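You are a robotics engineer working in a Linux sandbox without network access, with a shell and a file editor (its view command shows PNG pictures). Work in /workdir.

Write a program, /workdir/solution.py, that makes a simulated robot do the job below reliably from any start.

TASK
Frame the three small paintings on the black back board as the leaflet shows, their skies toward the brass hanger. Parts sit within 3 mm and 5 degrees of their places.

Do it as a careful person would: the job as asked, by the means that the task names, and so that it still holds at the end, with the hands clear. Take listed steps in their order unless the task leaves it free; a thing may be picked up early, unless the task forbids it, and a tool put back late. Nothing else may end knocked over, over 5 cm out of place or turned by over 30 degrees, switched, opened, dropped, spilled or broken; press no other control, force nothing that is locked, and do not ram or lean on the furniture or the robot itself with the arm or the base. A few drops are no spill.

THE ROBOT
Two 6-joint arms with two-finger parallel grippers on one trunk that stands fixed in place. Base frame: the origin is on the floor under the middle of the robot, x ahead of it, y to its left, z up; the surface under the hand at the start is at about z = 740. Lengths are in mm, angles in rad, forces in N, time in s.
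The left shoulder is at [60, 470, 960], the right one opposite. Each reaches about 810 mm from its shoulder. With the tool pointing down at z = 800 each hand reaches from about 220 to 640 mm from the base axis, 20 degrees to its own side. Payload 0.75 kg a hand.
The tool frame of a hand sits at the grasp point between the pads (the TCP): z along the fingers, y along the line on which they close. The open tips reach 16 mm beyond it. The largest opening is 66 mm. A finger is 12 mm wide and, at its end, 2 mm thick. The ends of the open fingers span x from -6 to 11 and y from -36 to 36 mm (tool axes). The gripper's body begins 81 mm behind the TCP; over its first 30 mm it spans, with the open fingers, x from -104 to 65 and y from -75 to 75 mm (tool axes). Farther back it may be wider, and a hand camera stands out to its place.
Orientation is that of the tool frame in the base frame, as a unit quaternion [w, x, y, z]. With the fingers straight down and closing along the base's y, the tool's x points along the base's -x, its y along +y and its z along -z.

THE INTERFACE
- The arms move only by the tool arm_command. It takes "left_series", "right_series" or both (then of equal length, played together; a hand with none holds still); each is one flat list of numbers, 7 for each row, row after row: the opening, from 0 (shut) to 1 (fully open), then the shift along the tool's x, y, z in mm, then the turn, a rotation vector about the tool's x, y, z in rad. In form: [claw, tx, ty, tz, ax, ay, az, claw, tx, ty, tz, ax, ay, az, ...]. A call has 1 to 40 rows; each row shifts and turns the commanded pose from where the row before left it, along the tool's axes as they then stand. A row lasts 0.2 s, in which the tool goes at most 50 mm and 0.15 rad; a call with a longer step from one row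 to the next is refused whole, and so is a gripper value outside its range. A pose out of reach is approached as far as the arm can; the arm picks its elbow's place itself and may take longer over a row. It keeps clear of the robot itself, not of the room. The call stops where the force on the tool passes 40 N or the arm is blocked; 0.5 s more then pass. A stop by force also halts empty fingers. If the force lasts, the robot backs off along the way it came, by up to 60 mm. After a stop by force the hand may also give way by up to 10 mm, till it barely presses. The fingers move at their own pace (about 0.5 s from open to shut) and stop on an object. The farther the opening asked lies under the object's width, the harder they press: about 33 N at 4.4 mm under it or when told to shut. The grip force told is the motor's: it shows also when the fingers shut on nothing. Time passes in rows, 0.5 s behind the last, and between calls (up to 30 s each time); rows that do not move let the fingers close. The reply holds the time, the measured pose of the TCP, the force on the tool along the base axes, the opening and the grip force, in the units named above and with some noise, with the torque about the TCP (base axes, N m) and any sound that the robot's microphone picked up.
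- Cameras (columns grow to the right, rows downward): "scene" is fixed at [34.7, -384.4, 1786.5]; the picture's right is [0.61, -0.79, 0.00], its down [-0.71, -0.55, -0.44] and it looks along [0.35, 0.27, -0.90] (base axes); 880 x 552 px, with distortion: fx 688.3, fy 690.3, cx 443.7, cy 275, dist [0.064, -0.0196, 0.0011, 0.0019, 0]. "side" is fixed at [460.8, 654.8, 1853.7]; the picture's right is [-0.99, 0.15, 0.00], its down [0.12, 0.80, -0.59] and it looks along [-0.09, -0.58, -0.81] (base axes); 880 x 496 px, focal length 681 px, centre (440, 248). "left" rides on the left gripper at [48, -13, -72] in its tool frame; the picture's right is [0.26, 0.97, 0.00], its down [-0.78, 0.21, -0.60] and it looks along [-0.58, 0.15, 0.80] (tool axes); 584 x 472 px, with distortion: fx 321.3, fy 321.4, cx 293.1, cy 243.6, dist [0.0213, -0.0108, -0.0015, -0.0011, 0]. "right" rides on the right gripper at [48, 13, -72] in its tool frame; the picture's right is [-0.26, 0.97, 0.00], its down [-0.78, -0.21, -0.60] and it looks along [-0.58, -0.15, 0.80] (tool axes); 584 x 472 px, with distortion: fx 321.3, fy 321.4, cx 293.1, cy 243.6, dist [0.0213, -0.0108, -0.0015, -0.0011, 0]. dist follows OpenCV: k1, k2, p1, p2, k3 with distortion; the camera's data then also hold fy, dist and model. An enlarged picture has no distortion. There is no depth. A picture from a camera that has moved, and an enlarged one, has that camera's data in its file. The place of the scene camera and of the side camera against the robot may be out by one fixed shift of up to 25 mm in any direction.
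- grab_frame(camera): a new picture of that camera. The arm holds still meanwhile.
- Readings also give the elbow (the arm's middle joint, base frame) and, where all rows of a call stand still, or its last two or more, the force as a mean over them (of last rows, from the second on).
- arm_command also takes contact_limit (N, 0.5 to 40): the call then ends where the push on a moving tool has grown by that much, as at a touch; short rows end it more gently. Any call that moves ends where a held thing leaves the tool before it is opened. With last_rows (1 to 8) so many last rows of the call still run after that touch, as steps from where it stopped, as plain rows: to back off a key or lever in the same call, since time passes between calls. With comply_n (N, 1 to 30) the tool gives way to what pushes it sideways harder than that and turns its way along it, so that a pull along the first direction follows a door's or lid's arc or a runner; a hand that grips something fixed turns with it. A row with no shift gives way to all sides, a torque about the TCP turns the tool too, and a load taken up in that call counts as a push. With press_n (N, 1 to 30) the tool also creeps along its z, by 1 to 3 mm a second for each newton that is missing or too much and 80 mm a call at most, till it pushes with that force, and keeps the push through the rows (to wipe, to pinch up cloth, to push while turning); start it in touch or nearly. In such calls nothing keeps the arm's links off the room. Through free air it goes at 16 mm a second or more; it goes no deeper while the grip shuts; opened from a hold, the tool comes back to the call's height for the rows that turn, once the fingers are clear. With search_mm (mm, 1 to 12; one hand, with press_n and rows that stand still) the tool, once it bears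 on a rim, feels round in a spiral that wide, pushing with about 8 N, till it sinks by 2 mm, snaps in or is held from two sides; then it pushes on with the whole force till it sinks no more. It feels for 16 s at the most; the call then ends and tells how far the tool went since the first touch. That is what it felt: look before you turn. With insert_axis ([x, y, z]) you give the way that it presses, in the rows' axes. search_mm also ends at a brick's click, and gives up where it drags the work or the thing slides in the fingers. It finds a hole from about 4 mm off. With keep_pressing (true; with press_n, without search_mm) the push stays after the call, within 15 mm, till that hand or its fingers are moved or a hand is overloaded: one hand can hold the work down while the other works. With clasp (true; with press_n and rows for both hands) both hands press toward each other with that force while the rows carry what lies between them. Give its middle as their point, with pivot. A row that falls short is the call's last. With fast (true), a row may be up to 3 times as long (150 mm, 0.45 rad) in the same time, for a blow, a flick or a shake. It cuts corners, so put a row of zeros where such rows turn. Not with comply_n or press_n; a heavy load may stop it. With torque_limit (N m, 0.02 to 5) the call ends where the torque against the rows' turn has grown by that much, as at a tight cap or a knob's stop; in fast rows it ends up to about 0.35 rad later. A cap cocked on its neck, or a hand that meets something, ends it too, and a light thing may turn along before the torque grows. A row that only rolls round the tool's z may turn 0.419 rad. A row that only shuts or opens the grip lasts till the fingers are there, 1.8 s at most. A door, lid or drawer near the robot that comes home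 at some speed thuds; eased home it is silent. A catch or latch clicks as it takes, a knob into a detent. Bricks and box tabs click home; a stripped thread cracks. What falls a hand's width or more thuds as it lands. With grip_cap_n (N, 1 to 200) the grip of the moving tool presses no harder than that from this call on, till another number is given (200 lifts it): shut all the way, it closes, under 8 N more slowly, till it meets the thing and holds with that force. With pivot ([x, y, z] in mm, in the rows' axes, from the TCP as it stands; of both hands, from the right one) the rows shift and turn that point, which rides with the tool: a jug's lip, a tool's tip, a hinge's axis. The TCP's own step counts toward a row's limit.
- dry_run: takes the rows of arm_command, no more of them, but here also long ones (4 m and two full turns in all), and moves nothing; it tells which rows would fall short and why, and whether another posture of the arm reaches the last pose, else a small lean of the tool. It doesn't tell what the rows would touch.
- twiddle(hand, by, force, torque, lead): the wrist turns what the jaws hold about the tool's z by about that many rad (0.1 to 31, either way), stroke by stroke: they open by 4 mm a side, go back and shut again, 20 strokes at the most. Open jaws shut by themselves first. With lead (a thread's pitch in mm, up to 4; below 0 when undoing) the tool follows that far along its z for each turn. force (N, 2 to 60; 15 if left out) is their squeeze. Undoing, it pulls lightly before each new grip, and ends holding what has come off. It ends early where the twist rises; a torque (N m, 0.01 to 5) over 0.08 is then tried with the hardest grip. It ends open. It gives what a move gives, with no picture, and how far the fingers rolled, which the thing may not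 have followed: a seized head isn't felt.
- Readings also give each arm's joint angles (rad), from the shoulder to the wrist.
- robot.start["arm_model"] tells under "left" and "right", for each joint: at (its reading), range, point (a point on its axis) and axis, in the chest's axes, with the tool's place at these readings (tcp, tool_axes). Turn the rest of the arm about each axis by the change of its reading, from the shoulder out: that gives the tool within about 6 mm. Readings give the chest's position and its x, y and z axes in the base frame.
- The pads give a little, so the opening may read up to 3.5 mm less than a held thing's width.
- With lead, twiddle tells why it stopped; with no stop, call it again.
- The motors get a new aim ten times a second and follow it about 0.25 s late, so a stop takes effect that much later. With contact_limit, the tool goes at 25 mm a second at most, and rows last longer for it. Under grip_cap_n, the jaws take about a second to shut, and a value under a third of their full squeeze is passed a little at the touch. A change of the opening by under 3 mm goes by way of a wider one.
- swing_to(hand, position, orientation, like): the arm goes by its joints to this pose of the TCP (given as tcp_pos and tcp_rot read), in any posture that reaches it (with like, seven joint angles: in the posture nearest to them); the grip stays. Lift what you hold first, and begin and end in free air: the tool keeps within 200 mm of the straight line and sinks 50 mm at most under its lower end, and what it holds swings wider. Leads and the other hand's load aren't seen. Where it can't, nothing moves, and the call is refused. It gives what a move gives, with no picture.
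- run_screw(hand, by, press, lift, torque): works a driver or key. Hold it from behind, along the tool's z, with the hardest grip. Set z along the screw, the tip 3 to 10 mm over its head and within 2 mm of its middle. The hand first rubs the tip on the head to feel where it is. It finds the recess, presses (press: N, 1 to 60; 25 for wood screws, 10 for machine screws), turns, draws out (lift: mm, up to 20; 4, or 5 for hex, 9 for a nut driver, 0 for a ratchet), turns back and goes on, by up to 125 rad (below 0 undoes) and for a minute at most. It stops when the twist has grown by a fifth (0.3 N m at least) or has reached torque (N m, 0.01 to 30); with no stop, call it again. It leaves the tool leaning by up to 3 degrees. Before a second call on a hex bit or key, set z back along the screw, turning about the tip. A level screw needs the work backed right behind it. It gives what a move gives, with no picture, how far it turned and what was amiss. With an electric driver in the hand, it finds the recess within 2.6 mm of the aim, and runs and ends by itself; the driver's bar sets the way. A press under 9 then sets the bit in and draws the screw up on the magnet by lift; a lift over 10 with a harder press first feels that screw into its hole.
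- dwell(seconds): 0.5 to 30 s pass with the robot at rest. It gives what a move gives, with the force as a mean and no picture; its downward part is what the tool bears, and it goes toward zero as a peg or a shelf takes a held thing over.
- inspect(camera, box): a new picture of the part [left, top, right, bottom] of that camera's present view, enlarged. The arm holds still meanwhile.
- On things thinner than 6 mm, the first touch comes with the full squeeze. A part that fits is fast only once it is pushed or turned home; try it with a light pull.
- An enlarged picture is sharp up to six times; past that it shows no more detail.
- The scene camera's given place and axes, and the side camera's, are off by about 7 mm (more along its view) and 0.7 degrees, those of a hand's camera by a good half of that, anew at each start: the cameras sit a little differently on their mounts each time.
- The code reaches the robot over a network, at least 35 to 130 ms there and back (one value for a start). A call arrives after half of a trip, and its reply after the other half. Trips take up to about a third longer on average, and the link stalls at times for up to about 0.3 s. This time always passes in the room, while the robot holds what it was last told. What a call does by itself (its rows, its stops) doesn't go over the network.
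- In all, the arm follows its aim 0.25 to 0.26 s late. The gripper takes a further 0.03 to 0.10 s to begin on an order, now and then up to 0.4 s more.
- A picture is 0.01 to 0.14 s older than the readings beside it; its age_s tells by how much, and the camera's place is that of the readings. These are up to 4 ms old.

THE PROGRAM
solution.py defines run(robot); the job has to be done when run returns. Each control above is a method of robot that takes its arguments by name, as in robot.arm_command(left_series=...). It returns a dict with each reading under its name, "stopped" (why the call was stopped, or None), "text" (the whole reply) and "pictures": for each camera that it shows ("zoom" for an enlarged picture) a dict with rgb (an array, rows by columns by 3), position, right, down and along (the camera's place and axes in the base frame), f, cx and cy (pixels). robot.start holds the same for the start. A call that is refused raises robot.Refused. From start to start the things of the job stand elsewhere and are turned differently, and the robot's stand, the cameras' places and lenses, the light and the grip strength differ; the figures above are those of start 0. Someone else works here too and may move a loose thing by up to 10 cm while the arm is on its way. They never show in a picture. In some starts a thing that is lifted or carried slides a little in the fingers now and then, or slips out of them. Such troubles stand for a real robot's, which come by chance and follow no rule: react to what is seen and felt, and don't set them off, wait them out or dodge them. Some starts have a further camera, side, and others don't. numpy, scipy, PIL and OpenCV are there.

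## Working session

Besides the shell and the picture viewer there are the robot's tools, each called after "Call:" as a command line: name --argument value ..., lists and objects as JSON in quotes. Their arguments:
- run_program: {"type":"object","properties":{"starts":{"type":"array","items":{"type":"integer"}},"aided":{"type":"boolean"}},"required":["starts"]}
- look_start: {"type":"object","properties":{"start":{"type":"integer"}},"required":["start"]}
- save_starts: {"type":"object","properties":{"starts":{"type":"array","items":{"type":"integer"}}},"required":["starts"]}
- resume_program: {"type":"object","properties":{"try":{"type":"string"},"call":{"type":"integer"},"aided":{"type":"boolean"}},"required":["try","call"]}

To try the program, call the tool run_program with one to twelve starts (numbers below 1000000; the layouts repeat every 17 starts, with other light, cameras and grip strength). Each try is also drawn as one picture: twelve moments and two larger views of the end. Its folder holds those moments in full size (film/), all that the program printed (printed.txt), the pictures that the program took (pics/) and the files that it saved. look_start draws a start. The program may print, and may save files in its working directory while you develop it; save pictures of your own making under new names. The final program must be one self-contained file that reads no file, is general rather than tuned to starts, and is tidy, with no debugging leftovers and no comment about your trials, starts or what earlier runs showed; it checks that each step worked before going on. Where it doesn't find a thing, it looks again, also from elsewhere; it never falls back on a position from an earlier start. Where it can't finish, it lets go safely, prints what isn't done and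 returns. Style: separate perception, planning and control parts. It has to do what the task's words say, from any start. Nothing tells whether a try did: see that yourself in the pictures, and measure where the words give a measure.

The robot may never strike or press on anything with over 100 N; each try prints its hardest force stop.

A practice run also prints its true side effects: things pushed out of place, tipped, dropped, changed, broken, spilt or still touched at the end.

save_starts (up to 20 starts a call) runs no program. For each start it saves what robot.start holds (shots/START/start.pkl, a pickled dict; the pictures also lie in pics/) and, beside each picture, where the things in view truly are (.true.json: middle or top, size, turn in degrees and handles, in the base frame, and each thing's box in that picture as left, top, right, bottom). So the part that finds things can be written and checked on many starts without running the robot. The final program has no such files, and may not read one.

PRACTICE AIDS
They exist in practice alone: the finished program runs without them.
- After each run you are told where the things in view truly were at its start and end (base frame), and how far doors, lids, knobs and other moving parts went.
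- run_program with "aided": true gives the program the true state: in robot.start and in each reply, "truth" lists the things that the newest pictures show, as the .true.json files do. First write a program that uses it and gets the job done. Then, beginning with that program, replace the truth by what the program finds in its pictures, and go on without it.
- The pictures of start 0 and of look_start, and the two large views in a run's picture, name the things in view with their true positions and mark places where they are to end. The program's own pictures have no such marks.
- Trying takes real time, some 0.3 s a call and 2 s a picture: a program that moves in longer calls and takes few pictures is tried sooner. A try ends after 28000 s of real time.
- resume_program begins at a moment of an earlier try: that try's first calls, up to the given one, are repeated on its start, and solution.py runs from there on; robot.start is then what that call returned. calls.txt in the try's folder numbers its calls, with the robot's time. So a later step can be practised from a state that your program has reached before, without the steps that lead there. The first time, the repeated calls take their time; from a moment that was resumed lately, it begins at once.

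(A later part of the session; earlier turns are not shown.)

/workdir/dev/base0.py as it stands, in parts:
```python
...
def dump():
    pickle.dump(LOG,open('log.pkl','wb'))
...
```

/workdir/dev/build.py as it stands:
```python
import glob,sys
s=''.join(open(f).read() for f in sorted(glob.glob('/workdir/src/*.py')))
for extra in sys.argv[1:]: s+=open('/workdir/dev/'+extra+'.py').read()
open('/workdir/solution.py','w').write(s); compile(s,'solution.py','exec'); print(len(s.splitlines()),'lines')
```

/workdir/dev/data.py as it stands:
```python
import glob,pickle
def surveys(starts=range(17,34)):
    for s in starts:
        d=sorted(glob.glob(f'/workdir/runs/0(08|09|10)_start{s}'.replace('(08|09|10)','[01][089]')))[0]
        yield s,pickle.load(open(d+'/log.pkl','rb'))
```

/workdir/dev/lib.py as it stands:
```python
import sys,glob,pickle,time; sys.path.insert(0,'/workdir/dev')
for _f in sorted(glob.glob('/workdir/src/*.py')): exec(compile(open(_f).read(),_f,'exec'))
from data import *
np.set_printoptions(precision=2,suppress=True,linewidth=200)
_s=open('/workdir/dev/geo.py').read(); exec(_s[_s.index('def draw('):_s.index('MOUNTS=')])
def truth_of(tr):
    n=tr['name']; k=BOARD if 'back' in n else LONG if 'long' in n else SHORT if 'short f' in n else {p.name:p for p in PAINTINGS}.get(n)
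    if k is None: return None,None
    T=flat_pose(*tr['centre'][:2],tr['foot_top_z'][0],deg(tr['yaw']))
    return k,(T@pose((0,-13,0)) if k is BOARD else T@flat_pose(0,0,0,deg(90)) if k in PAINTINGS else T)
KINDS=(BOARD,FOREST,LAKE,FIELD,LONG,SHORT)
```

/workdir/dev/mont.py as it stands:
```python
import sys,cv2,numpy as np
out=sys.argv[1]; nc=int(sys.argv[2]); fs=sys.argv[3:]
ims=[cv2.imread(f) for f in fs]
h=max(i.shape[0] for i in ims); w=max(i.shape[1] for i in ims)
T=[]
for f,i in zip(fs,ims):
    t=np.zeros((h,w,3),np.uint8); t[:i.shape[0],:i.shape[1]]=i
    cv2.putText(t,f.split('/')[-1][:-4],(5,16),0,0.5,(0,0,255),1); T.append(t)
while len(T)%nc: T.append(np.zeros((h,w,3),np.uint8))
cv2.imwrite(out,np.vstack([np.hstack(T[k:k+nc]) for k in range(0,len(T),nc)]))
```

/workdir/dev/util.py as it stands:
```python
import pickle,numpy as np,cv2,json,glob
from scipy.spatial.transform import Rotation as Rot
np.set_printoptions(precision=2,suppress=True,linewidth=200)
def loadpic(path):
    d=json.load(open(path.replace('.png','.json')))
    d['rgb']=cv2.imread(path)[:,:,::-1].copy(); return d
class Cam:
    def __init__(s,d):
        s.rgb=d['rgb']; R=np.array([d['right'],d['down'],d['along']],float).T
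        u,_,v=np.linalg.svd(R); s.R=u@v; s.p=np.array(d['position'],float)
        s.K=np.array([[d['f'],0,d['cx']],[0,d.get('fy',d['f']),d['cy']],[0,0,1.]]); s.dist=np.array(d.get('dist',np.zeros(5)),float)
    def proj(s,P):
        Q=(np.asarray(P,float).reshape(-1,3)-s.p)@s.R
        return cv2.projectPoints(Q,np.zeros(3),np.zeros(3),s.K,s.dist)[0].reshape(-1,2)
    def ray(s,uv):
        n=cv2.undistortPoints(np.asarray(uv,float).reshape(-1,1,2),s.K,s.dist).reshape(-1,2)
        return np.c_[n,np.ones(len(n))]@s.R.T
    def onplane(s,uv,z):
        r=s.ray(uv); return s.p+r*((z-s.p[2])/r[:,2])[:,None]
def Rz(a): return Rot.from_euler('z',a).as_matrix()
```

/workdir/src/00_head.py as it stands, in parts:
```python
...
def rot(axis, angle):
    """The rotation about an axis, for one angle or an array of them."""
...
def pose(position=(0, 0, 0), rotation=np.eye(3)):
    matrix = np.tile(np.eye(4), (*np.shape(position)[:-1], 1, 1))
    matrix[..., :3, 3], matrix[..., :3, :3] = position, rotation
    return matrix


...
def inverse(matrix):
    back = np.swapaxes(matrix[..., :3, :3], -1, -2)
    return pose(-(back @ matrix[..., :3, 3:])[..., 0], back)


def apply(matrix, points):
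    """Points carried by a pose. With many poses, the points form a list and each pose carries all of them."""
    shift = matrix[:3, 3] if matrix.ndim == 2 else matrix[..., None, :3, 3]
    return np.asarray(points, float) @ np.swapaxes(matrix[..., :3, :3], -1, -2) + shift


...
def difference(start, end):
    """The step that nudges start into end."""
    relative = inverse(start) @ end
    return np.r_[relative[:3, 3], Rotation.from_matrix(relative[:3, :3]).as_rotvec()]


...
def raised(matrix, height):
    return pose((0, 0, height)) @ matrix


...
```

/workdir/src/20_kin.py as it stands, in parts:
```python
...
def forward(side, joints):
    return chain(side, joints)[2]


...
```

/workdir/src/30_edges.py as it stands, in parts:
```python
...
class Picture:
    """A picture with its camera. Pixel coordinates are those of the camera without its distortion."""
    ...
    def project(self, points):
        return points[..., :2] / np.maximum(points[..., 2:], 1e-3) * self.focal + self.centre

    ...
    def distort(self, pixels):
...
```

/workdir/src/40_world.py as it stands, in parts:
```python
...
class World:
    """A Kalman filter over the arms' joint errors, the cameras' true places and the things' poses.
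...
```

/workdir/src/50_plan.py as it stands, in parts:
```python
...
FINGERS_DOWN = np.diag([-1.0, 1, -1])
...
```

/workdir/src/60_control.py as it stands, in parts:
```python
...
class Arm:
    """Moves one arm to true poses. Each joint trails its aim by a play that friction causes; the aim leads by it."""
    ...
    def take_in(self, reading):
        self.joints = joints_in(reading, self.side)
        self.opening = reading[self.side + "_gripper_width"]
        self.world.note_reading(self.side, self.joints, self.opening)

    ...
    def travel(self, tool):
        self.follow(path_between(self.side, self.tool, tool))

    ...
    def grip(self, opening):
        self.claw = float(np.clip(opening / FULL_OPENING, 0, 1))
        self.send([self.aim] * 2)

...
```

View /workdir/runs/012_start17/fit_124.jpg

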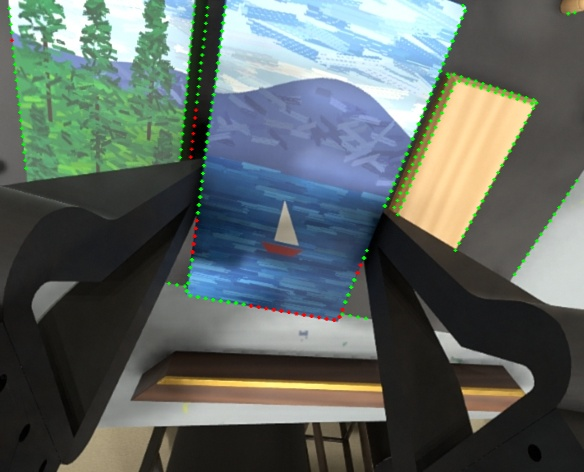

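```bash
cd /workdir && cat > dev/e1.py <<'E'
import pickle,numpy as np
np.set_printoptions(precision=1,suppress=True,linewidth=220)
L=pickle.load(open('runs/013_start17/log.pkl','rb'))
A=np.array([l[2] for l in L]);Q=np.array([l[3] for l in L]);tags=np.array([l[0] for l in L])
print('first dwells',(1000*(Q[:4]-Q[0])).round(1).tolist())
for j in (1,2,4,0,3,5):
    i=np.flatnonzero(tags==f'j{j}'); i=np.r_[i[0]-1,i,i[-1]+1,i[-1]+2]
    print('joint',j,'step',(1000*np.diff(Q[i,j])))
    print('   err',(1000*(Q[i,j]-A[i,j])).round().astype(int))
    print('   others range',1000*np.ptp(Q[i],axis=0))
i0=np.flatnonzero(tags=='rand')[0]
for i in list(range(i0,i0+16))+list(range(len(L)-16,len(L))):
    print(tags[i],'da',1000*(A[i]-A[i-1]),'dq',1000*(Q[i]-Q[i-1]),'err',1000*(Q[i]-A[i]))
E
python3 dev/e1.py
```

```text
first dwells [[0.0, 0.0, 0.0, 0.0, 0.0, 0.0], [-0.0, 0.6, 0.7, -0.0, -1.1, 0.0], [-0.1, 1.0, 0.8, -0.1, -0.3, -0.0], [0.2, 0.7, 1.4, 0.0, 0.0, 0.1]]
joint 1 step [ 0.7  7.7  2.4  0.4  4.6  0.3  6.6  3.3  4.6  1.   0.2  0.2  2.4 -0.5  0.7 -0.  -0.2 -0.1  0.1 -0.2 -0.5 -0.1 -0.3 -0.2 -6.8 -0.3 -1.7 -0.7 -2.  -0.6 -0.9 -0.3 -0.3  0.1 -0.1  0.1  0.   0.1]
   err [-3 -6 -1 -1 -4 -2 -5 -1 -1  0 -2 -4 -7 -2  1  4  7 10 13 16 19 22 25 27 30 26 29 30 32 28 24 20 17 13 10  7  4  4  5]
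   others range [ 2.9 34.7 14.   3.2 17.9  6.3]
joint 2 step [-0.2  1.8 -0.6  1.4  6.2  0.9  4.9  9.4  1.   0.1  4.1  8.1 -0.1 -6.2 -4.4 -3.  -2.2 -1.8 -6.  -1.5 -0.2 -4.8 -0.4 -2.6 -3.4 -3.4 -3.5 -6.5 -0.2 -0.2 12.   0.7 -0.2  0.2  4.5  1.3  0.8  0.3]
   err [ -4  -7  -9 -12 -14 -11 -13 -11  -4  -6  -9  -8  -3   0  -3  -5  -5  -4  -3  -6  -4  -1  -3  -1   0   0  -1  -1  -5  -8 -11  -2  -5  -8 -11  -9 -11 -10 -10]
   others range [ 1.1  2.5 50.2  4.9 14.9  1.1]
joint 4 step [ 6.8  1.   0.4 -3.7  5.6 11.8 -0.1  3.3  0.2 11.3  1.1 -1.  -0.2  0.  -0.1 -6.6  0.  -8.7 -0.1  0.5 -9.4  0.   1.7 -9.9 -0.5 -3.2  0.2 -1.9 -5.6  4.1  0.4  0.   0.8  0.6 14.7 -0.1  0.3 -0.1]
   err [ 4  8  6  3 -4 -1  8  5  5  2 10  8  4  7 10 13 10 13  7 10 13  7 10 15  8 10 10 13 14  6  7  4  1 -1 -4  8  5  5  5]
   others range [ 1.1  1.9 10.7  5.5 44.8  6. ]
joint 0 step [-0.   2.9  0.4  3.8  2.5  2.4  4.3  1.3  6.8  3.3  1.7  1.   0.3 -0.1 -1.  -3.5 -3.1 -2.3 -0.7 -5.6 -3.8 -0.9 -0.9 -2.3 -3.4 -6.8 -2.9 -1.1  0.   0.1 -0.6  3.   5.3  3.4  1.6  2.5  0.3  0.1]
   err [ 1 -2 -2 -4 -4 -4 -5 -3 -5 -1 -1 -2 -4 -1  2  4  3  3  4  6  4  3  5  7  8  7  4  4  6  3  0 -4 -4 -2 -1 -3 -3 -3 -3]
   others range [38.8  2.3 10.8  6.7 14.1  9.2]
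joint 3 step [ 0.   0.1 11.7  0.   0.  -0.  11.4  0.7  0.9  0.   9.9  0.   0.  -3.  -1.3 -4.1 -1.1 -6.1  0.  -3.7 -0.9 -4.5 -4.1 -0.6 -3.8 -5.4 -0.  -3.8  0.   0.   2.3  0.   4.2  3.4 -0.  11.6  0.   0. ]
   err [ 3  0 -3  5  2 -1 -4  5  3  0 -2  4  1  4  4  6  5  7  4  7  6  8  7  6  8  7  5  8  7  4  1  0 -3 -2 -1 -4  4  4  4]
   others range [ 3.1  1.3 10.3 42.6 11.3  5. ]
joint 5 step [ 0.   1.8  8.2  0.  -0.1  7.9  0.1  4.5  0.9  6.6 -0.   0.   0.2  0.  -0.   0.  -5.2 -5.2  0.  -0.3 -5.6  0.   0.  -8.6 -2.8  0.3 -5.9  0.   0.   0.   0.   1.9  0.   0.   8.9  0.1  0.   0. ]
   err [ 2 -1 -2  3  0 -3  2 -1  0 -2  2 -1 -4 -1  2  5  8  6  4  7  9  7 10 13  7  7 11  8 11  8  5  2  1 -2 -5  1 -2 -2 -2]
   others range [ 1.4  1.2  7.3  4.9  9.4 33.3]
rand da [  3.2 -10.1 -15.6 -14.5   8.8  11.6] dq [  0.2  -0.2 -18.1  -7.7  12.8  10.9] err [ -2.7  20.5 -15.    9.   14.2  -3. ]
dwell da [0. 0. 0. 0. 0. 0.] dq [ 0.4 -0.3  0.1 -1.5 -4.5  0.4] err [ -2.3  20.2 -14.9   7.5   9.6  -2.6]
rand da [ -0.7  20.2  17.1  27.6   0.1 -25.5] dq [ -0.1   4.8   7.8  19.1   2.6 -15. ] err [ -1.7   4.8 -24.2  -1.   12.2   7.9]
rand da [  5.8 -30.6   6.3 -22.8   1.3  15.1] dq [  2.5  -1.2  11.2 -14.3  -2.7   5. ] err [ -4.9  34.2 -19.4   7.5   8.1  -2.3]
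rand da [-12.8  17.1 -23.8  -1.5  -5.4   3. ] dq [ -7.6  -2.1 -10.8  -3.1  -1.4   1.6] err [ 0.3 15.  -6.4  6.  12.1 -3.6]
dwell da [0. 0. 0. 0. 0. 0.] dq [-0.1 -0.1 -1.3 -2.2  0.3  1.9] err [ 0.2 14.9 -7.7  3.8 12.4 -1.7]
rand da [ 7.3 -1.7 32.9 25.7  0.4  0.1] dq [ 4.6  1.3 29.1 21.3 -4.   4.9] err [ -2.5  17.9 -11.6  -0.5   8.    3.1]
rand da [  1.7   0.2 -29.3  -7.8  -4.5  -9.5] dq [  1.7  -1.4 -22.4  -2.1  -2.3  -8.4] err [-2.5 16.3 -4.6  5.1 10.2  4.3]
rand da [ -4.7  22.   27.2 -10.9   1.3   0.3] dq [-0.   5.7 14.6 -8.4 -3.4  0.3] err [  2.1  -0.1 -17.2   7.6   5.5   4.2]
dwell da [0. 0. 0. 0. 0. 0.] dq [ 0.2 -0.5  2.6 -1.   0.2 -0.7] err [  2.3  -0.6 -14.6   6.7   5.7   3.5]
rand da [  2.5 -24.3 -18.4  16.   -9.6   8.4] dq [ -0.2  -0.2 -11.5  10.5  -5.7   3.7] err [-0.4 23.5 -7.7  1.2  9.6 -1.3]
rand da [-11.7  21.8  13.4 -19.5  18.2 -15.8] dq [ -7.2   0.7   2.4 -14.   11.4  -9.3] err [  4.2   2.4 -18.7   6.8   2.8   5.2]
rand da [  5.8 -30.  -11.4  16.7 -18.1  -0.2] dq [-0.1 -1.3 -2.7 12.6 -9.7  0.9] err [-1.7 31.2 -9.9  2.6 11.2  6.3]
dwell da [0. 0. 0. 0. 0. 0.] dq [ 0.1 -0.2 -3.3  0.4  0.7 -1. ] err [ -1.6  31.  -13.2   3.   11.8   5.3]
rand da [  1.6   2.1 -12.2  -6.5   1.9  17.4] dq [ 1.4 -0.5 -5.3 -5.4 -0.6 13.6] err [-1.8 28.3 -6.3  4.1  9.4  1.6]
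rand da [ -4.7  32.7   9.3 -14.2   9.3   7.1] dq [  0.7   2.    3.1 -11.    2.6   6.6] err [  3.6  -2.4 -12.5   7.3   2.7   1. ]
rand da [ -7.9 -16.8 -16.1 -18.8   5.1  -9.5] dq [ -3.6  -6.5 -11.4 -15.3   2.4  -3.8] err [ 3.7 36.3 -9.9  7.8 12.8  9.8]
dwell da [0. 0. 0. 0. 0. 0.] dq [-0.1 -0.5 -1.9 -0.7  0.5  0. ] err [  3.6  35.8 -11.9   7.1  13.3   9.9]
rand da [-3.4 21.7 -9.1 25.8  5.8 11.1] dq [-1.4 -0.7 -1.1 19.3 -1.2  6.9] err [ 5.6 13.4 -3.9  0.6  6.3  5.7]
rand da [10.9 -0.1 -2.8 -6.7 -3.2  0.1] dq [ 3.6  0.2 -9.6 -2.4  4.1  1.7] err [ -1.7  13.8 -10.7   4.9  13.6   7.3]
rand da [ -8.4  10.1  32.5 -10.8 -11.1 -12.2] dq [ -3.7   0.4  34.   -7.8 -20.  -15.3] err [ 3.   4.1 -9.2  7.9  4.7  4.2]
dwell da [0. 0. 0. 0. 0. 0.] dq [-0.2 -0.4  1.5 -0.1 -0.6 -0.1] err [ 2.8  3.7 -7.7  7.9  4.2  4.1]
rand da [  5.1 -16.5 -13.9  -6.7  15.5  -3.1] dq [ -0.4  -0.5 -11.7  -7.   16.1  -4.2] err [-2.6 19.6 -5.5  7.6  4.8  3.1]
rand da [-12.9  18.6  -0.8  10.7   4.8  -5.4] dq [-5.4 -0.2  0.5  7.6  1.5 -1.8] err [ 4.9  0.8 -4.2  4.5  1.5  6.7]
rand da [ 11.6 -23.5 -13.2   5.7 -15.    6.8] dq [  5.5  -0.2 -14.1   2.4  -7.    4.4] err [-1.3 24.2 -5.1  1.2  9.5  4.3]
dwell da [0. 0. 0. 0. 0. 0.] dq [ 0.  -0.5 -1.5  0.7  0.1 -0.1] err [-1.2 23.6 -6.6  1.9  9.6  4.2]
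rand da [  5.7  -5.7  11.4 -19.5  -5.6  15.5] dq [  3.5  -0.1   0.4 -12.8  -1.8  10.7] err [ -3.5  29.2 -17.6   8.6  13.4  -0.6]
rand da [-3.6 15.7 -9.9 16.  -4.2 -4.8] dq [ 0.9 -0.3  1.7  6.6 -7.1  2.5] err [ 1.  13.2 -6.  -0.8 10.6  6.7]
rand da [ -1.7   3.9  13.2 -14.5   6.6  -3.9] dq [ 0.1 -0.1  6.  -8.4 -0.2 -5.2] err [  2.8   9.2 -13.2   5.2   3.8   5.4]
dwell da [0. 0. 0. 0. 0. 0.] dq [ 0.1 -0.7  5.5 -1.3 -1.5  1.3] err [ 2.8  8.5 -7.7  3.9  2.4  6.7]
rand da [-7.4 15.2 10.6  2.3  9.6  3.4] dq [-2.3  9.1  2.5  0.3 11.8  2.2] err [  7.9   2.4 -15.9   1.9   4.6   5.5]
rand da [ -5.9 -29.9  -7.1  22.5  -7.  -12.8] dq [-5.6 -0.3 -0.  18.2  0.4 -9.2] err [ 8.3 32.  -8.9 -2.4 11.9  9. ]
```

```bash
cd /workdir && cat > dev/e1.py <<'E'
import pickle,numpy as np,cv2
np.set_printoptions(precision=1,suppress=True,linewidth=220)
L=pickle.load(open('runs/013_start17/log.pkl','rb'))
A=np.array([l[2] for l in L]);Q=np.array([l[3] for l in L]);tags=np.array([l[0] for l in L])
E=1000*(Q-A); n=240
im=np.full((6*150,1400,3),255,np.uint8)
for j in range(6):
    y0=150*j+75+int(2.8*E[:n,j].mean())
    for k in range(-30,40,10): 
        y=y0-int(2.8*k)
        if 150*j<y<150*j+150: cv2.line(im,(0,y),(1400,y),(0,0,0) if k==0 else (220,220,220))
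    for i in range(n):
        x=int(20+i*5.7)
        c=(0,0,255) if tags[i]==f'j{j}' else (0,160,0) if tags[i]=='dwell' else (255,0,0)
        cv2.circle(im,(x,y0-int(2.8*E[i,j])),2,c,-1)
        if i: cv2.line(im,(int(20+(i-1)*5.7),y0-int(2.8*E[i-1,j])),(x,y0-int(2.8*E[i,j])),c)
    cv2.putText(im,f'j{j}',(0,150*j+20),0,0.6,(0,0,0))
cv2.imwrite('v/e1.png',im); print(np.diff([l[1] for l in L[:12]]))
E
python3 dev/e1.py
```

```text
[1.  1.1 1.1 0.7 0.8 0.8 0.8 0.7 0.8 1.  0.7]
```

View /workdir/v/e1.png

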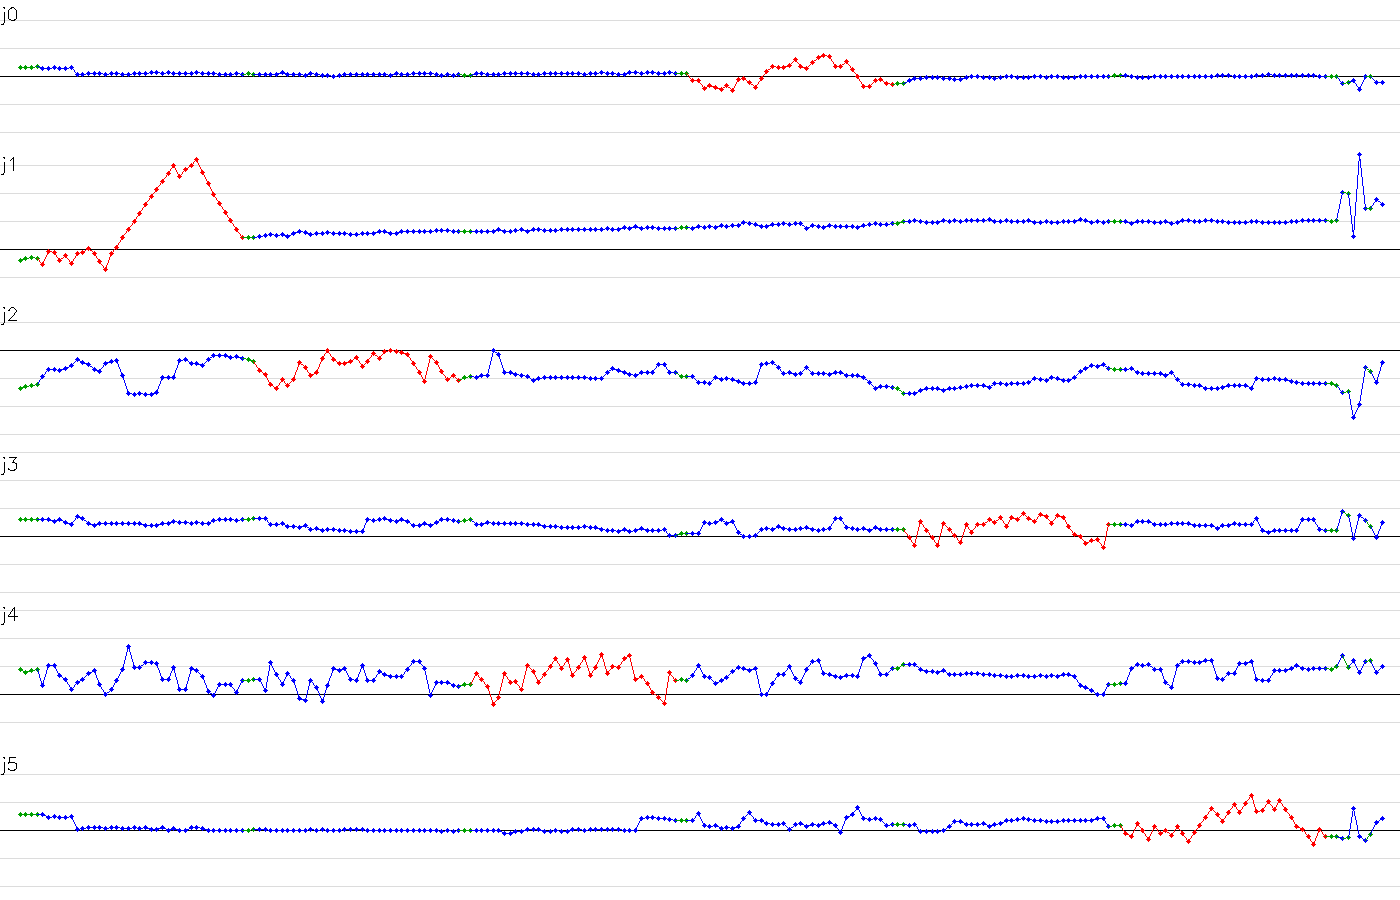

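```bash
cd /workdir && cat > dev/exp1.py <<'E'

import pickle
def run(robot):
    world = World(); arm = Arm(robot, world, "left"); log = []
    arm.travel(pose((400, 40, 830), rot("z", -0.3) @ FINGERS_DOWN))
    def note(tag, r):
        arm.take_in(r); log.append((tag, r["t"], arm.aim.copy(), arm.joints.copy(), r["left_contact_force"]))
    def go(tag, rows, **k):
        note(tag, robot.arm_command(left_series=sum([[1.0, *r, *[0] * (6 - len(r))] for r in rows], []), **k))
    for k in range(10): go("zero", [[0]])
    for k in range(10): go("tiny", [[0.02 * (-1) ** k]])
    for k in range(10): go("half", [[0.5 * (-1) ** k]])
    for k in range(12): go("fast", [[0, 0, -15], [0], [0, 0, 15]])
    for k in range(12): go("slow", [[0, 0, -15], [0]] + [[0, 0, 1]] * 15)
    for k in range(12): go("ease", [[0, 0, -15], [0]] + [[0, 0, d] for d in (5, 4, 3, 1.5, 0.8, 0.4, 0.2, 0.1)])
    for k in range(12): go("still", [[0, 0, -15], [0], [0, 0, 10], [0, 0, 5]] + [[0]] * 8)
    for k in range(12): go("ring", [[4 * 0.8 ** i * np.cos(1.5 * i) * s, 4 * 0.8 ** i * np.sin(1.5 * i) * s, 4 * 0.8 ** i * s] for i in range(12) for s in (1, -1)])
    for k in range(10): note("dwell", robot.dwell(seconds=2.0))
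    pickle.dump(log, open("log.pkl", "wb"))
E
python3 dev/build.py exp1
```

```text
1546 lines
```

Call:
run_program --starts '[17]' --aided true

```text
start 17: the program ran to its end; ended at 245 s after 101 calls; force stops 0; side effects: none; picture: runs/014_start17/film.png
truly, at the start (base frame, mm): back board middle [433.0, -134.0, 750.0], turned -70.0 degrees; forest painting middle [433.0, 148.0, 749.0], turned -90.0 degrees; lake painting middle [300.0, 201.0, 749.0], turned 118.0 degrees; field painting middle [579.0, 125.0, 749.0], turned -167.0 degrees; long frame moulding middle [258.0, -86.0, 751.0], turned -94.0 degrees; long frame moulding middle [384.0, -575.0, 751.0], turned 48.0 degrees; short frame moulding middle [495.0, -343.0, 751.0], turned 3.0 degrees; short frame moulding middle [459.0, -397.0, 751.0], turned 4.0 degrees
truly, at the end (base frame, mm): back board middle [433.0, -134.0, 750.0], turned -70.0 degrees; forest painting middle [433.0, 148.0, 749.0], turned -90.0 degrees; lake painting middle [300.0, 201.0, 749.0], turned 118.0 degrees; field painting middle [579.0, 125.0, 749.0], turned -167.0 degrees; long frame moulding middle [258.0, -86.0, 751.0], turned -94.0 degrees; long frame moulding middle [384.0, -575.0, 751.0], turned 48.0 degrees; short frame moulding middle [495.0, -343.0, 751.0], turned 3.0 degrees; short frame moulding middle [459.0, -397.0, 751.0], turned 4.0 degrees; leaflet middle [769.0, -97.0, 873.0], turned -88.0 degrees
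```

```bash
cd /workdir && cat > dev/e2.py <<'E'
from lib import *
np.set_printoptions(precision=1,suppress=True,linewidth=220)
L=pickle.load(open(sys.argv[1]+'/log.pkl','rb'))
A=np.array([l[2] for l in L]);Q=np.array([l[3] for l in L]);tags=np.array([l[0] for l in L])
P=np.array([(forward('left',q)-forward('left',a))[:3,3] for q,a in zip(Q,A)])
for t in dict.fromkeys(tags):
    i=tags==t; E=1000*(Q-A)[i]
    print(t,'mean',E.mean(0),'sd',E.std(0),'pos mean',P[i].mean(0),'sd',P[i].std(0)); print('    j2',E[:,2],'\n    j4',E[:,4])
E
python3 dev/e2.py runs/014_start17
```

```text
zero mean [  3.2  -3.5 -10.7   6.    6.7   5.9] sd [0.3 0.6 1.  0.2 0.5 0.2] pos mean [-0.8 -3.6  4.9] sd [0.1 0.3 0.6]
    j2 [-12.7 -12.1 -11.1 -10.9 -10.7 -10.5 -10.3  -9.5  -9.5  -9.5] 
    j4 [7.8 7.3 6.5 6.8 6.5 6.6 6.5 5.8 6.5 6.4]
tiny mean [ 2.6 -1.5 -8.1  6.1  5.9  6. ] sd [0.3 0.6 0.5 0.1 0.4 0.4] pos mean [-1.1 -2.7  3.1] sd [0.1 0.2 0.5]
    j2 [-9.3 -8.5 -8.3 -8.3 -8.1 -8.  -7.8 -7.6 -7.6 -7.4] 
    j4 [6.3 6.3 6.3 6.1 6.1 5.6 5.6 5.5 5.4 5.4]
half mean [ 2.2 -0.  -6.4  6.   5.   5.4] sd [0.2 0.5 0.9 0.3 0.4 0.1] pos mean [-1.3 -2.2  1.8] sd [0.1 0.2 0.5]
    j2 [-7.5 -7.3 -7.1 -7.4 -6.4 -5.8 -6.4 -5.5 -5.2 -5.3] 
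    j4 [5.4 5.3 5.3 4.9 5.3 4.9 5.4 4.5 4.5 4.1]
fast mean [  0.7   0.6 -10.9   6.    7.3   2.9] sd [0.6 0.2 2.6 0.2 1.7 0.7] pos mean [-0.2 -2.2  2.8] sd [0.4 0.5 0.8]
    j2 [-11.7 -14.8  -8.3  -9.2  -6.1  -9.1 -10.9 -14.9 -10.3 -12.7 -14.   -9.3] 
    j4 [ 7.5  8.4  6.6  5.8  3.9  7.4  7.3  8.5  5.9  6.9 10.9  8.8]
slow mean [  0.1  -0.5 -10.9   6.    8.3   2.3] sd [0.2 0.5 2.1 0.2 1.7 0.1] pos mean [ 0.1 -2.   3.4] sd [0.2 0.3 0.7]
    j2 [ -7.2 -11.1 -13.6  -9.  -11.2 -12.2 -12.8 -10.7  -8.2 -11.   -9.5 -14.4] 
    j4 [ 6.3  8.2 10.4  6.8  8.8 10.9 10.7  8.8  5.3  8.7  6.9  8.3]
ease mean [  0.    0.  -10.3   6.    7.3   2.3] sd [0.1 0.7 2.  0.1 1.2 0.1] pos mean [ 0.1 -1.9  2.9] sd [0.2 0.4 0.5]
    j2 [ -7.1 -10.7  -7.3  -7.5 -11.9  -8.8 -13.4 -12.8 -10.8 -10.6 -10.9 -11.5] 
    j4 [ 6.5  6.8  7.   6.9  8.2  5.8 10.8  7.1  7.4  7.4  7.2  7.1]
still mean [ 0.1  1.9 -9.2  6.3  6.6  2.3] sd [0.2 0.3 2.7 0.3 1.1 0.1] pos mean [-0.3 -1.7  1.6] sd [0.4 0.5 0.8]
    j2 [-14.3 -11.5 -10.1  -6.9  -6.7  -9.2  -6.9  -6.1  -7.   -7.4 -13.  -11.3] 
    j4 [6.9 6.8 7.6 6.  5.3 8.4 5.9 5.5 5.5 5.4 8.3 7.2]
ring mean [-0.4  5.6 -4.8  6.1  4.   2.2] sd [0.5 0.9 1.6 0.2 1.2 0.7] pos mean [-0.9 -0.5 -1.7] sd [0.3 0.4 0.7]
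    j2 [-6.1 -4.1 -4.3 -4.7 -3.8 -7.1 -5.7 -5.6 -7.6 -3.4 -1.6 -3.7] 
    j4 [5.7 3.2 4.9 4.7 3.3 5.2 3.3 5.5 3.6 4.3 2.6 1.8]
dwell mean [-0.5  5.9 -4.2  6.1  3.7  2. ] sd [0.2 0.1 0.2 0.2 0.5 0.1] pos mean [-0.9 -0.3 -2. ] sd [0.1 0.  0. ]
    j2 [-3.6 -4.5 -4.3 -4.3 -4.3 -4.2 -4.2 -4.2 -4.2 -4. ] 
    j4 [2.4 3.7 3.8 3.8 3.8 3.9 3.9 4.  4.  4.1]
```

```bash
cd /workdir && cat > dev/e3.py <<'E'
from lib import *
np.set_printoptions(precision=1,suppress=True,linewidth=250)
L=pickle.load(open('runs/013_start17/log.pkl','rb'))
A=np.array([l[2] for l in L]);Q=np.array([l[3] for l in L]);tags=np.array([l[0] for l in L])
D=np.array([difference(forward('left',a),forward('left',q))*[1,1,1,1e3,1e3,1e3] for q,a in zip(Q,A)])
for t in ('j5','j3','j0'):
    i=tags==t; print(t); print(D[i][:30].T)
E
python3 dev/e3.py; sed -n 1,12p runs/013_start17/calls.txt | cut -c1-300; tail -n 100 runs/013_start17/calls.txt | head -3 | cut -c1-300
```

```text
j5
[[  0.6   1.5   1.3   1.3   1.2   0.9   1.    0.2   0.1   0.7   0.6   0.6   0.5   0.5   0.3   0.3  -0.7  -0.6  -0.1  -0.1   0.3   0.3   0.3   0.4  -0.2  -0.2   0.4   0.4   0.4   0.3]
 [ -0.9   0.   -0.1  -0.1  -0.1  -0.3  -0.4  -1.   -1.1  -0.5  -0.6  -0.6  -0.7  -0.7  -0.8  -0.8  -1.6  -1.7  -1.3  -1.3  -0.9  -0.9  -0.9  -1.6  -1.   -1.1  -0.6  -0.6  -0.6  -0.7]
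 [  3.5   3.3   3.1   3.1   3.    3.    2.9   2.9   2.9   2.3   2.2   2.1   1.9   1.9   1.8   1.8   1.7   1.7   1.7   1.7   1.8   1.7   1.6   2.5   2.3   2.4   2.5   2.4   2.4   2.3]
 [ -0.5  -3.7  -2.9  -2.8  -2.7  -2.4  -2.4   0.3   1.3  -2.1  -2.3  -2.2  -2.2  -2.2  -2.1  -2.1   0.9   1.7   0.3   1.   -1.2  -1.2  -1.3   2.   -0.7  -1.4  -2.9  -2.7  -2.7  -2.9]
 [  8.2  12.7  13.4  13.2  13.   11.   11.    7.1   6.2  10.6  11.   10.8   9.8   9.8   9.7   9.7   3.8   4.2   6.3   6.7   9.4   9.3   9.6   8.    5.    4.6   8.2   8.    8.    8.2]
 [  0.3   1.2  -4.8  -1.8   1.2  -3.1  -0.   -1.5   0.4  -3.3  -0.3   2.8  -0.1  -3.1  -6.1  -9.1  -6.   -4.3  -7.3 -10.5  -7.9 -10.9 -13.9  -8.5  -7.5 -10.2  -7.9 -10.8  -7.8  -4.8]]
j3
[[-1.4 -1.4 -0.6 -0.8 -1.1 -1.5 -0.7 -1.1 -1.3 -1.6 -0.4 -0.7 -0.3 -0.4 -0.4 -0.4 -0.1 -0.4  0.  -0.2  0.1  0.   0.2  0.5  0.2  0.2  0.5  0.3  0.  -0.2]
 [ 0.2  0.3 -1.2 -0.7 -0.2  0.3 -1.  -0.6 -0.2  0.2 -1.  -0.6 -1.1 -0.9 -1.3 -0.9 -1.2 -1.1 -1.5 -1.2 -1.5 -1.3 -1.1 -1.5 -1.3 -0.8 -1.3 -1.1 -0.7 -0.1]
 [ 1.1  1.2  1.3  1.4  1.4  1.5  1.5  1.6  1.7  1.7  2.   2.   2.   2.1  2.2  2.2  2.2  2.1  2.1  2.   2.1  2.4  2.3  2.4  2.3  2.5  2.5  2.5  2.5  2.7]
 [-3.4 -5.8  1.8 -0.5 -2.9 -5.3  1.3 -0.  -1.8 -4.2  0.7 -1.7  0.6  0.6  2.2  1.1  2.7  0.5  2.7  2.1  3.6  2.2  1.1  2.8  2.6  0.   2.5  1.6 -0.8 -3.3]
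 [ 4.5  3.   6.6  5.   3.4  1.8  6.6  4.5  3.6  2.1  6.6  5.1  6.7  6.8  7.5  7.2  8.   5.9  7.8  7.5  8.9  8.4  7.9  9.5  8.5  8.1  9.6  9.4  7.8  6.3]
 [-3.5 -2.2 -1.9 -0.9 -0.1  0.8 -2.1 -3.3 -4.7 -3.7 -3.8 -2.9 -3.8 -4.5 -4.1 -4.6 -5.3 -5.  -5.9 -6.6 -7.2 -6.5 -5.5 -6.2 -5.8 -4.9 -5.8 -6.2 -5.3 -4.4]]
j0
[[-0.6 -0.6 -1.6 -1.4 -1.5 -1.4 -1.  -1.1 -0.4 -0.5 -1.1 -1.5 -0.3  0.7  2.   2.1  1.5  2.2  2.   1.1  2.   2.7  3.3  2.8  2.6  1.8  1.8  1.9  0.9 -0. ]
 [ 0.4  0.4  0.6  0.2  0.4  0.6  0.4  1.2  0.2  0.2  0.7  1.6 -0.2 -1.5 -1.9 -1.7 -1.9 -1.8 -3.4 -2.3 -1.3 -2.1 -3.  -3.8 -3.7 -2.7 -2.7 -3.2 -1.8 -0.5]
 [ 1.6  1.3  1.1  1.2  1.6  1.8  1.6  1.8  1.5  1.9  1.7  1.7  3.2  3.3  3.6  3.1  2.7  2.6  2.5  2.8  2.4  2.3  2.2  2.   2.2  2.2  2.2  1.9  1.9  1.9]
 [-2.1 -2.9  2.3  2.4  2.9  3.   1.6  1.  -2.7 -4.  -3.3 -3.3  0.3  0.2 -2.8 -3.  -2.4 -4.2 -1.7 -0.9 -3.3 -5.1 -5.2 -2.4 -2.1  1.5  1.4 -1.2 -1.2 -0.9]
 [ 5.3  6.7  5.7  5.3  4.7  6.5  6.4  8.6  6.7  6.1  5.1  6.1  4.4  4.8  8.7 10.2  8.4 10.6  6.5  6.1 10.2 11.5 11.2  7.5  7.3  9.   9.   6.7  6.5  6.1]
 [-5.8 -8.4 -7.7 -6.6 -7.4 -7.3 -6.1 -7.5 -3.4 -5.6 -8.8 -8.3 -5.5 -1.6  1.   0.1 -0.3  2.6  3.2  0.2  0.4  2.   4.6  4.2  3.5 -0.3  2.7  0.  -3.9 -9.4]]
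1 2.6 s arm_command
2 3.7 s dwell
3 4.7 s dwell
4 5.8 s dwell
5 6.9 s dwell
6 7.6 s arm_command
7 8.4 s arm_command
8 9.2 s arm_command
9 10.0 s arm_command
10 10.7 s arm_command
11 11.5 s arm_command
12 12.5 s arm_command
214 178.6 s arm_command
215 179.4 s arm_command
216 180.1 s arm_command
```

```bash
cd /workdir && ls runs/012_start17/pics | head -70 | tr '\n' ' '; cat runs/012_start17/pics/061_left.json | head -c 600; echo; grep -n "def draw" -A22 dev/geo.py | head -60; sed -n 1,40p dev/data.py; python3 -c "
import json;d=json.load(open('shots/0/pics/000_scene.true.json'));print(json.dumps(d)[:900])"
```

```text
000_left.json 000_left.png 000_right.json 000_right.png 000_scene.json 000_scene.png 000_side.json 000_side.png 006_scene.json 006_scene.png 007_zoom.json 007_zoom.png 008_zoom.json 008_zoom.png 009_zoom.json 009_zoom.png 010_zoom.json 010_zoom.png 011_zoom.json 011_zoom.png 012_zoom.json 012_zoom.png 013_zoom.json 013_zoom.png 014_zoom.json 014_zoom.png 015_zoom.json 015_zoom.png 016_zoom.json 016_zoom.png 017_zoom.json 017_zoom.png 021_left.json 021_left.png 024_left.json 024_left.png 027_left.json 027_left.png 036_right.json 036_right.png 038_right.json 038_right.png 041_right.json 041_right.png 048_right.json 048_right.png 050_right.json 050_right.png 064_right.json 064_right.png 076_left.json 076_left.png 078_left.json 078_left.png 086_left.json 086_left.png 090_left.json 090_left.png 094_left.json 094_left.png 101_left.json 101_left.png 109_left.json 109_left.png 132_left.json 132_left.png 134_left.json 134_left.png 139_left.json 139_left.png 
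35:def draw(pic,bodies,fits=(),scale=1,wire=True):
36-    im=cv2.resize(pic.raw[:,:,::-1].copy(),None,fx=scale,fy=scale,interpolation=cv2.INTER_CUBIC)
37-    P=lambda p:tuple(int(v) for v in np.rint((pic.distort(np.array(p))*scale-0.5)*16))
38-    if wire:
39-      for b in bodies:
40-        t=edge_points(pic,b,3)
41-        for p in pic.project(apply(b.at,t[:,:3])): cv2.circle(im,P(p),4,(255,255,0),-1,cv2.LINE_AA,4)
42-    for f in fits:
43-        s=f.samples
44-        if s is None: continue
45-        for p,n,o,a in zip(s.pixels,s.normal,s.found,s.agrees):
46-            cv2.circle(im,P(p+n*o*a),20,(0,255,0) if a else (0,0,255),-1,cv2.LINE_AA,4)
47-    return im
48-def diag(t,r): return np.diag(np.r_[np.ones(3)*t,np.ones(3)*np.radians(r)]**2)
49-def tile(ims,nc):
50-    h=max(i.shape[0] for i in ims); w=max(i.shape[1] for i in ims); T=[]
51-    for i in ims:
52-        t=np.zeros((h,w,3),np.uint8); t[:i.shape[0],:i.shape[1]]=i; T.append(t)
53-    while len(T)%nc: T.append(np.zeros((h,w,3),np.uint8))
54-    return np.vstack([np.hstack(T[k:k+nc]) for k in range(0,len(T),nc)])
55-def q2R(q): return Rotation.from_quat([q[1],q[2],q[3],q[0]]).as_matrix()
56-def reading(r,n): return pose(r[n+'_tcp_pos'],q2R(r[n+'_tcp_rot']))
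57-MOUNTS={'left':pose((48.2,-12.7,-73.2),Rotation.from_rotvec([-0.5441,-0.4186,1.2652]).as_matrix()),
import glob,pickle
def surveys(starts=range(17,34)):
    for s in starts:
        d=sorted(glob.glob(f'/workdir/runs/0(08|09|10)_start{s}'.replace('(08|09|10)','[01][089]')))[0]
        yield s,pickle.load(open(d+'/log.pkl','rb'))
{"time_s": 0.0, "things": [{"name": "back board", "centre": [433.0, -134.0, 750.0], "size": [266.0, 194.0, 21.0], "yaw": -70.0, "tilt": 0, "foot_top_z": [740.0, 761.0], "box": [381, 228, 558, 367]}, {"name": "forest painting", "centre": [433.0, 148.0, 749.0], "size": [54.0, 96.0, 18.0], "yaw": -90.0, "tilt": 0, "foot_top_z": [740.0, 758.0], "box": [321, 167, 378, 225]}, {"name": "lake painting", "centre": [300.0, 201.0, 749.0], "size": [54.0, 96.0, 18.0], "yaw": 118.0, "tilt": 0, "foot_top_z": [740.0, 758.0], "box": [247, 204, 297, 262]}, {"name": "field painting", "centre": [579.0, 124.0, 749.0], "size": [54.0, 96.0, 18.0], "yaw": -167.0, "tilt": 0, "foot_top_z": [740.0, 758.0], "box": [381, 125, 442, 172]}, {"name": "long frame moulding", "centre": [258.0, -86.0, 751.0], "size": [265.0, 22.0, 22.0], "yaw": -94.0, "tilt": 0, "foot_top_z": [740.0, 761.0], "box": [322, 299, 443, 413]}, {"cat: runs/012_start17/pics/061_left.json: No such file or directory
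```

```bash
cd /workdir && python3 -c "
import cv2,numpy as np
a=[cv2.imread(f'runs/012_start17/fit_{n:03d}.jpg') for n in (61,68,89,111)]
cv2.imwrite('v/a.png',np.vstack([np.hstack(a[:2]),np.hstack(a[2:])]))"
```

```text
(no output)
```

View /workdir/v/a.png

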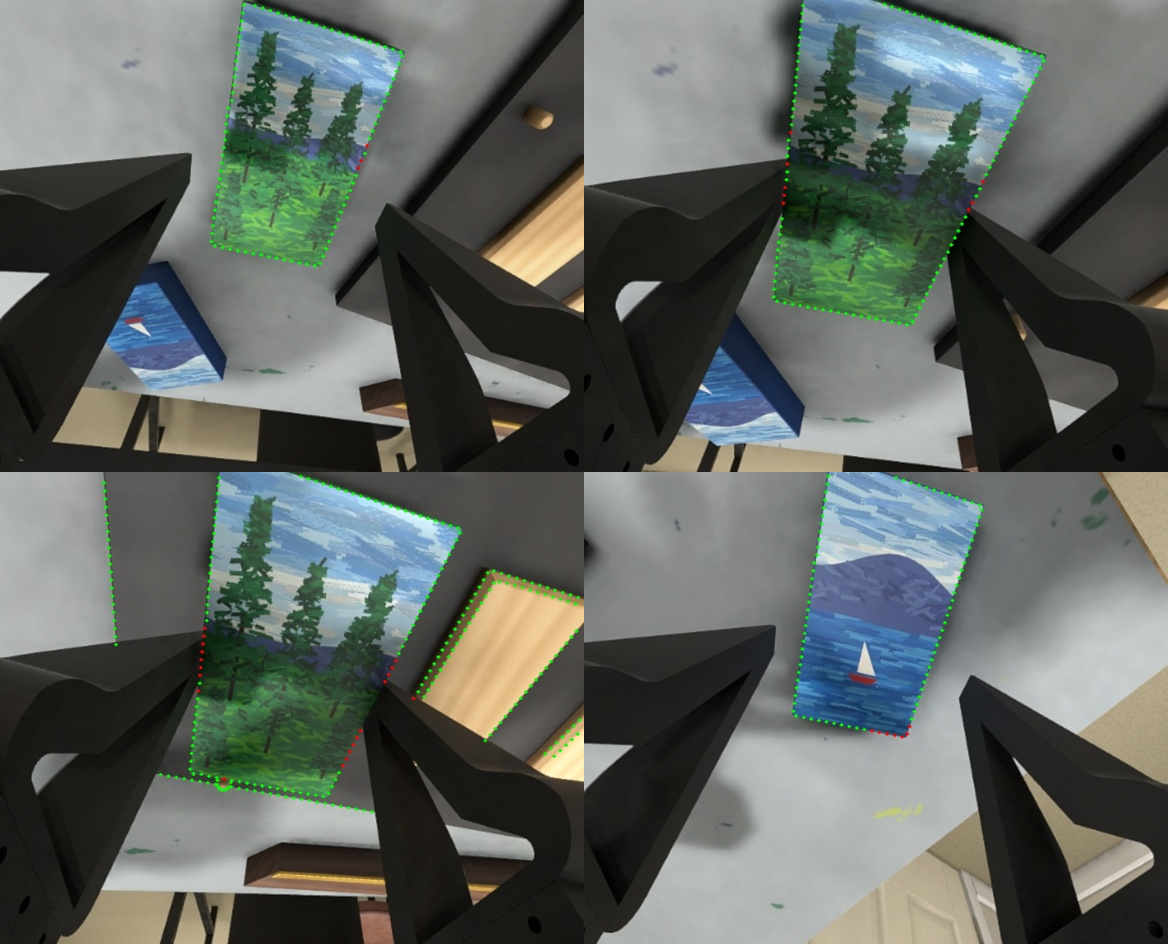

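```bash
cd /workdir && cat > dev/exp1.py <<'E'

import pickle
def run(robot):
    world = World(); arm = Arm(robot, world, "left")
    arm.grip(66); arm.travel(raised(arm.tool, 60))
    def look(tool, pts):
        arm.travel(tool); robot.dwell(seconds=1.0)
        pic = Picture("left", robot.grab_frame(camera="left")["pictures"]["left"])
        for p in pts:
            u = pic.distort(pic.project(apply(inverse(pic.told), p)))
            u = np.clip(u, (75, 60), (584 - 75, 472 - 60))
            robot.inspect(camera="left", box=[u[0] - 73, u[1] - 59, u[0] + 73, u[1] + 59])
    look(pose((370, 130, 815), rot("z", -1.35) @ FINGERS_DOWN @ rot("y", -0.35)), [(380, 55, 757), (465, 35, 757), (380, 0, 757)])
    look(pose((470, 140, 800), rot("z", -0.2) @ FINGERS_DOWN @ rot("y", -0.3)), [(540, 140, 752), (545, 100, 752)])
E
python3 dev/build.py exp1
```

```text
1541 lines
```

Call:
resume_program --try "runs/012_start17" --call 104 --aided true

```text
start 17: the program ran to its end; ended at 215 s after 14 calls; force stops 0; side effects: none; picture: runs/015_start17/film.png
truly, at the start (base frame, mm): back board middle [433.0, -134.0, 750.0], turned -70.0 degrees; forest painting middle [433.0, 148.0, 749.0], turned -90.0 degrees; lake painting middle [300.0, 201.0, 749.0], turned 118.0 degrees; field painting middle [579.0, 125.0, 749.0], turned -167.0 degrees; long frame moulding middle [258.0, -86.0, 751.0], turned -94.0 degrees; long frame moulding middle [384.0, -575.0, 751.0], turned 48.0 degrees; short frame moulding middle [495.0, -343.0, 751.0], turned 3.0 degrees; short frame moulding middle [459.0, -397.0, 751.0], turned 4.0 degrees
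truly, at the end (base frame, mm): back board middle [419.0, -49.0, 750.0], turned -102.0 degrees; forest painting middle [421.0, 22.0, 760.0], turned -102.0 degrees; lake painting middle [300.0, 201.0, 749.0], turned 118.0 degrees; field painting middle [579.0, 125.0, 749.0], turned -167.0 degrees; long frame moulding middle [258.0, -86.0, 751.0], turned -94.0 degrees; long frame moulding middle [384.0, -575.0, 751.0], turned 48.0 degrees; short frame moulding middle [495.0, -343.0, 751.0], turned 3.0 degrees; short frame moulding middle [459.0, -397.0, 751.0], turned 4.0 degrees; grooved ledge middle [335.0, -815.0, 748.0], turned -88.0 degrees; leaflet middle [769.0, -97.0, 873.0], turned -88.0 degrees; square collar middle [425.0, -750.0, 753.0], turned -97.0 degrees; square collar middle [425.0, -815.0, 753.0], turned -83.0 degrees; easel post middle [525.0, -775.0, 851.0], turned -90.0 degrees
```

```bash
cd /workdir && ls runs/015_start17/pics/*.png | tail -9; python3 dev/mont.py v/a.png 3 $(ls runs/015_start17/pics/*.png | tail -7); cat $(ls runs/015_start17/pics/*true* 2>/dev/null| tail -1) | head -c 600
```

```text
runs/015_start17/pics/133_left.png
runs/015_start17/pics/134_zoom.png
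runs/015_start17/pics/135_zoom.png
runs/015_start17/pics/136_zoom.png
runs/015_start17/pics/139_left.png
runs/015_start17/pics/140_zoom.png
runs/015_start17/pics/141_zoom.png
```

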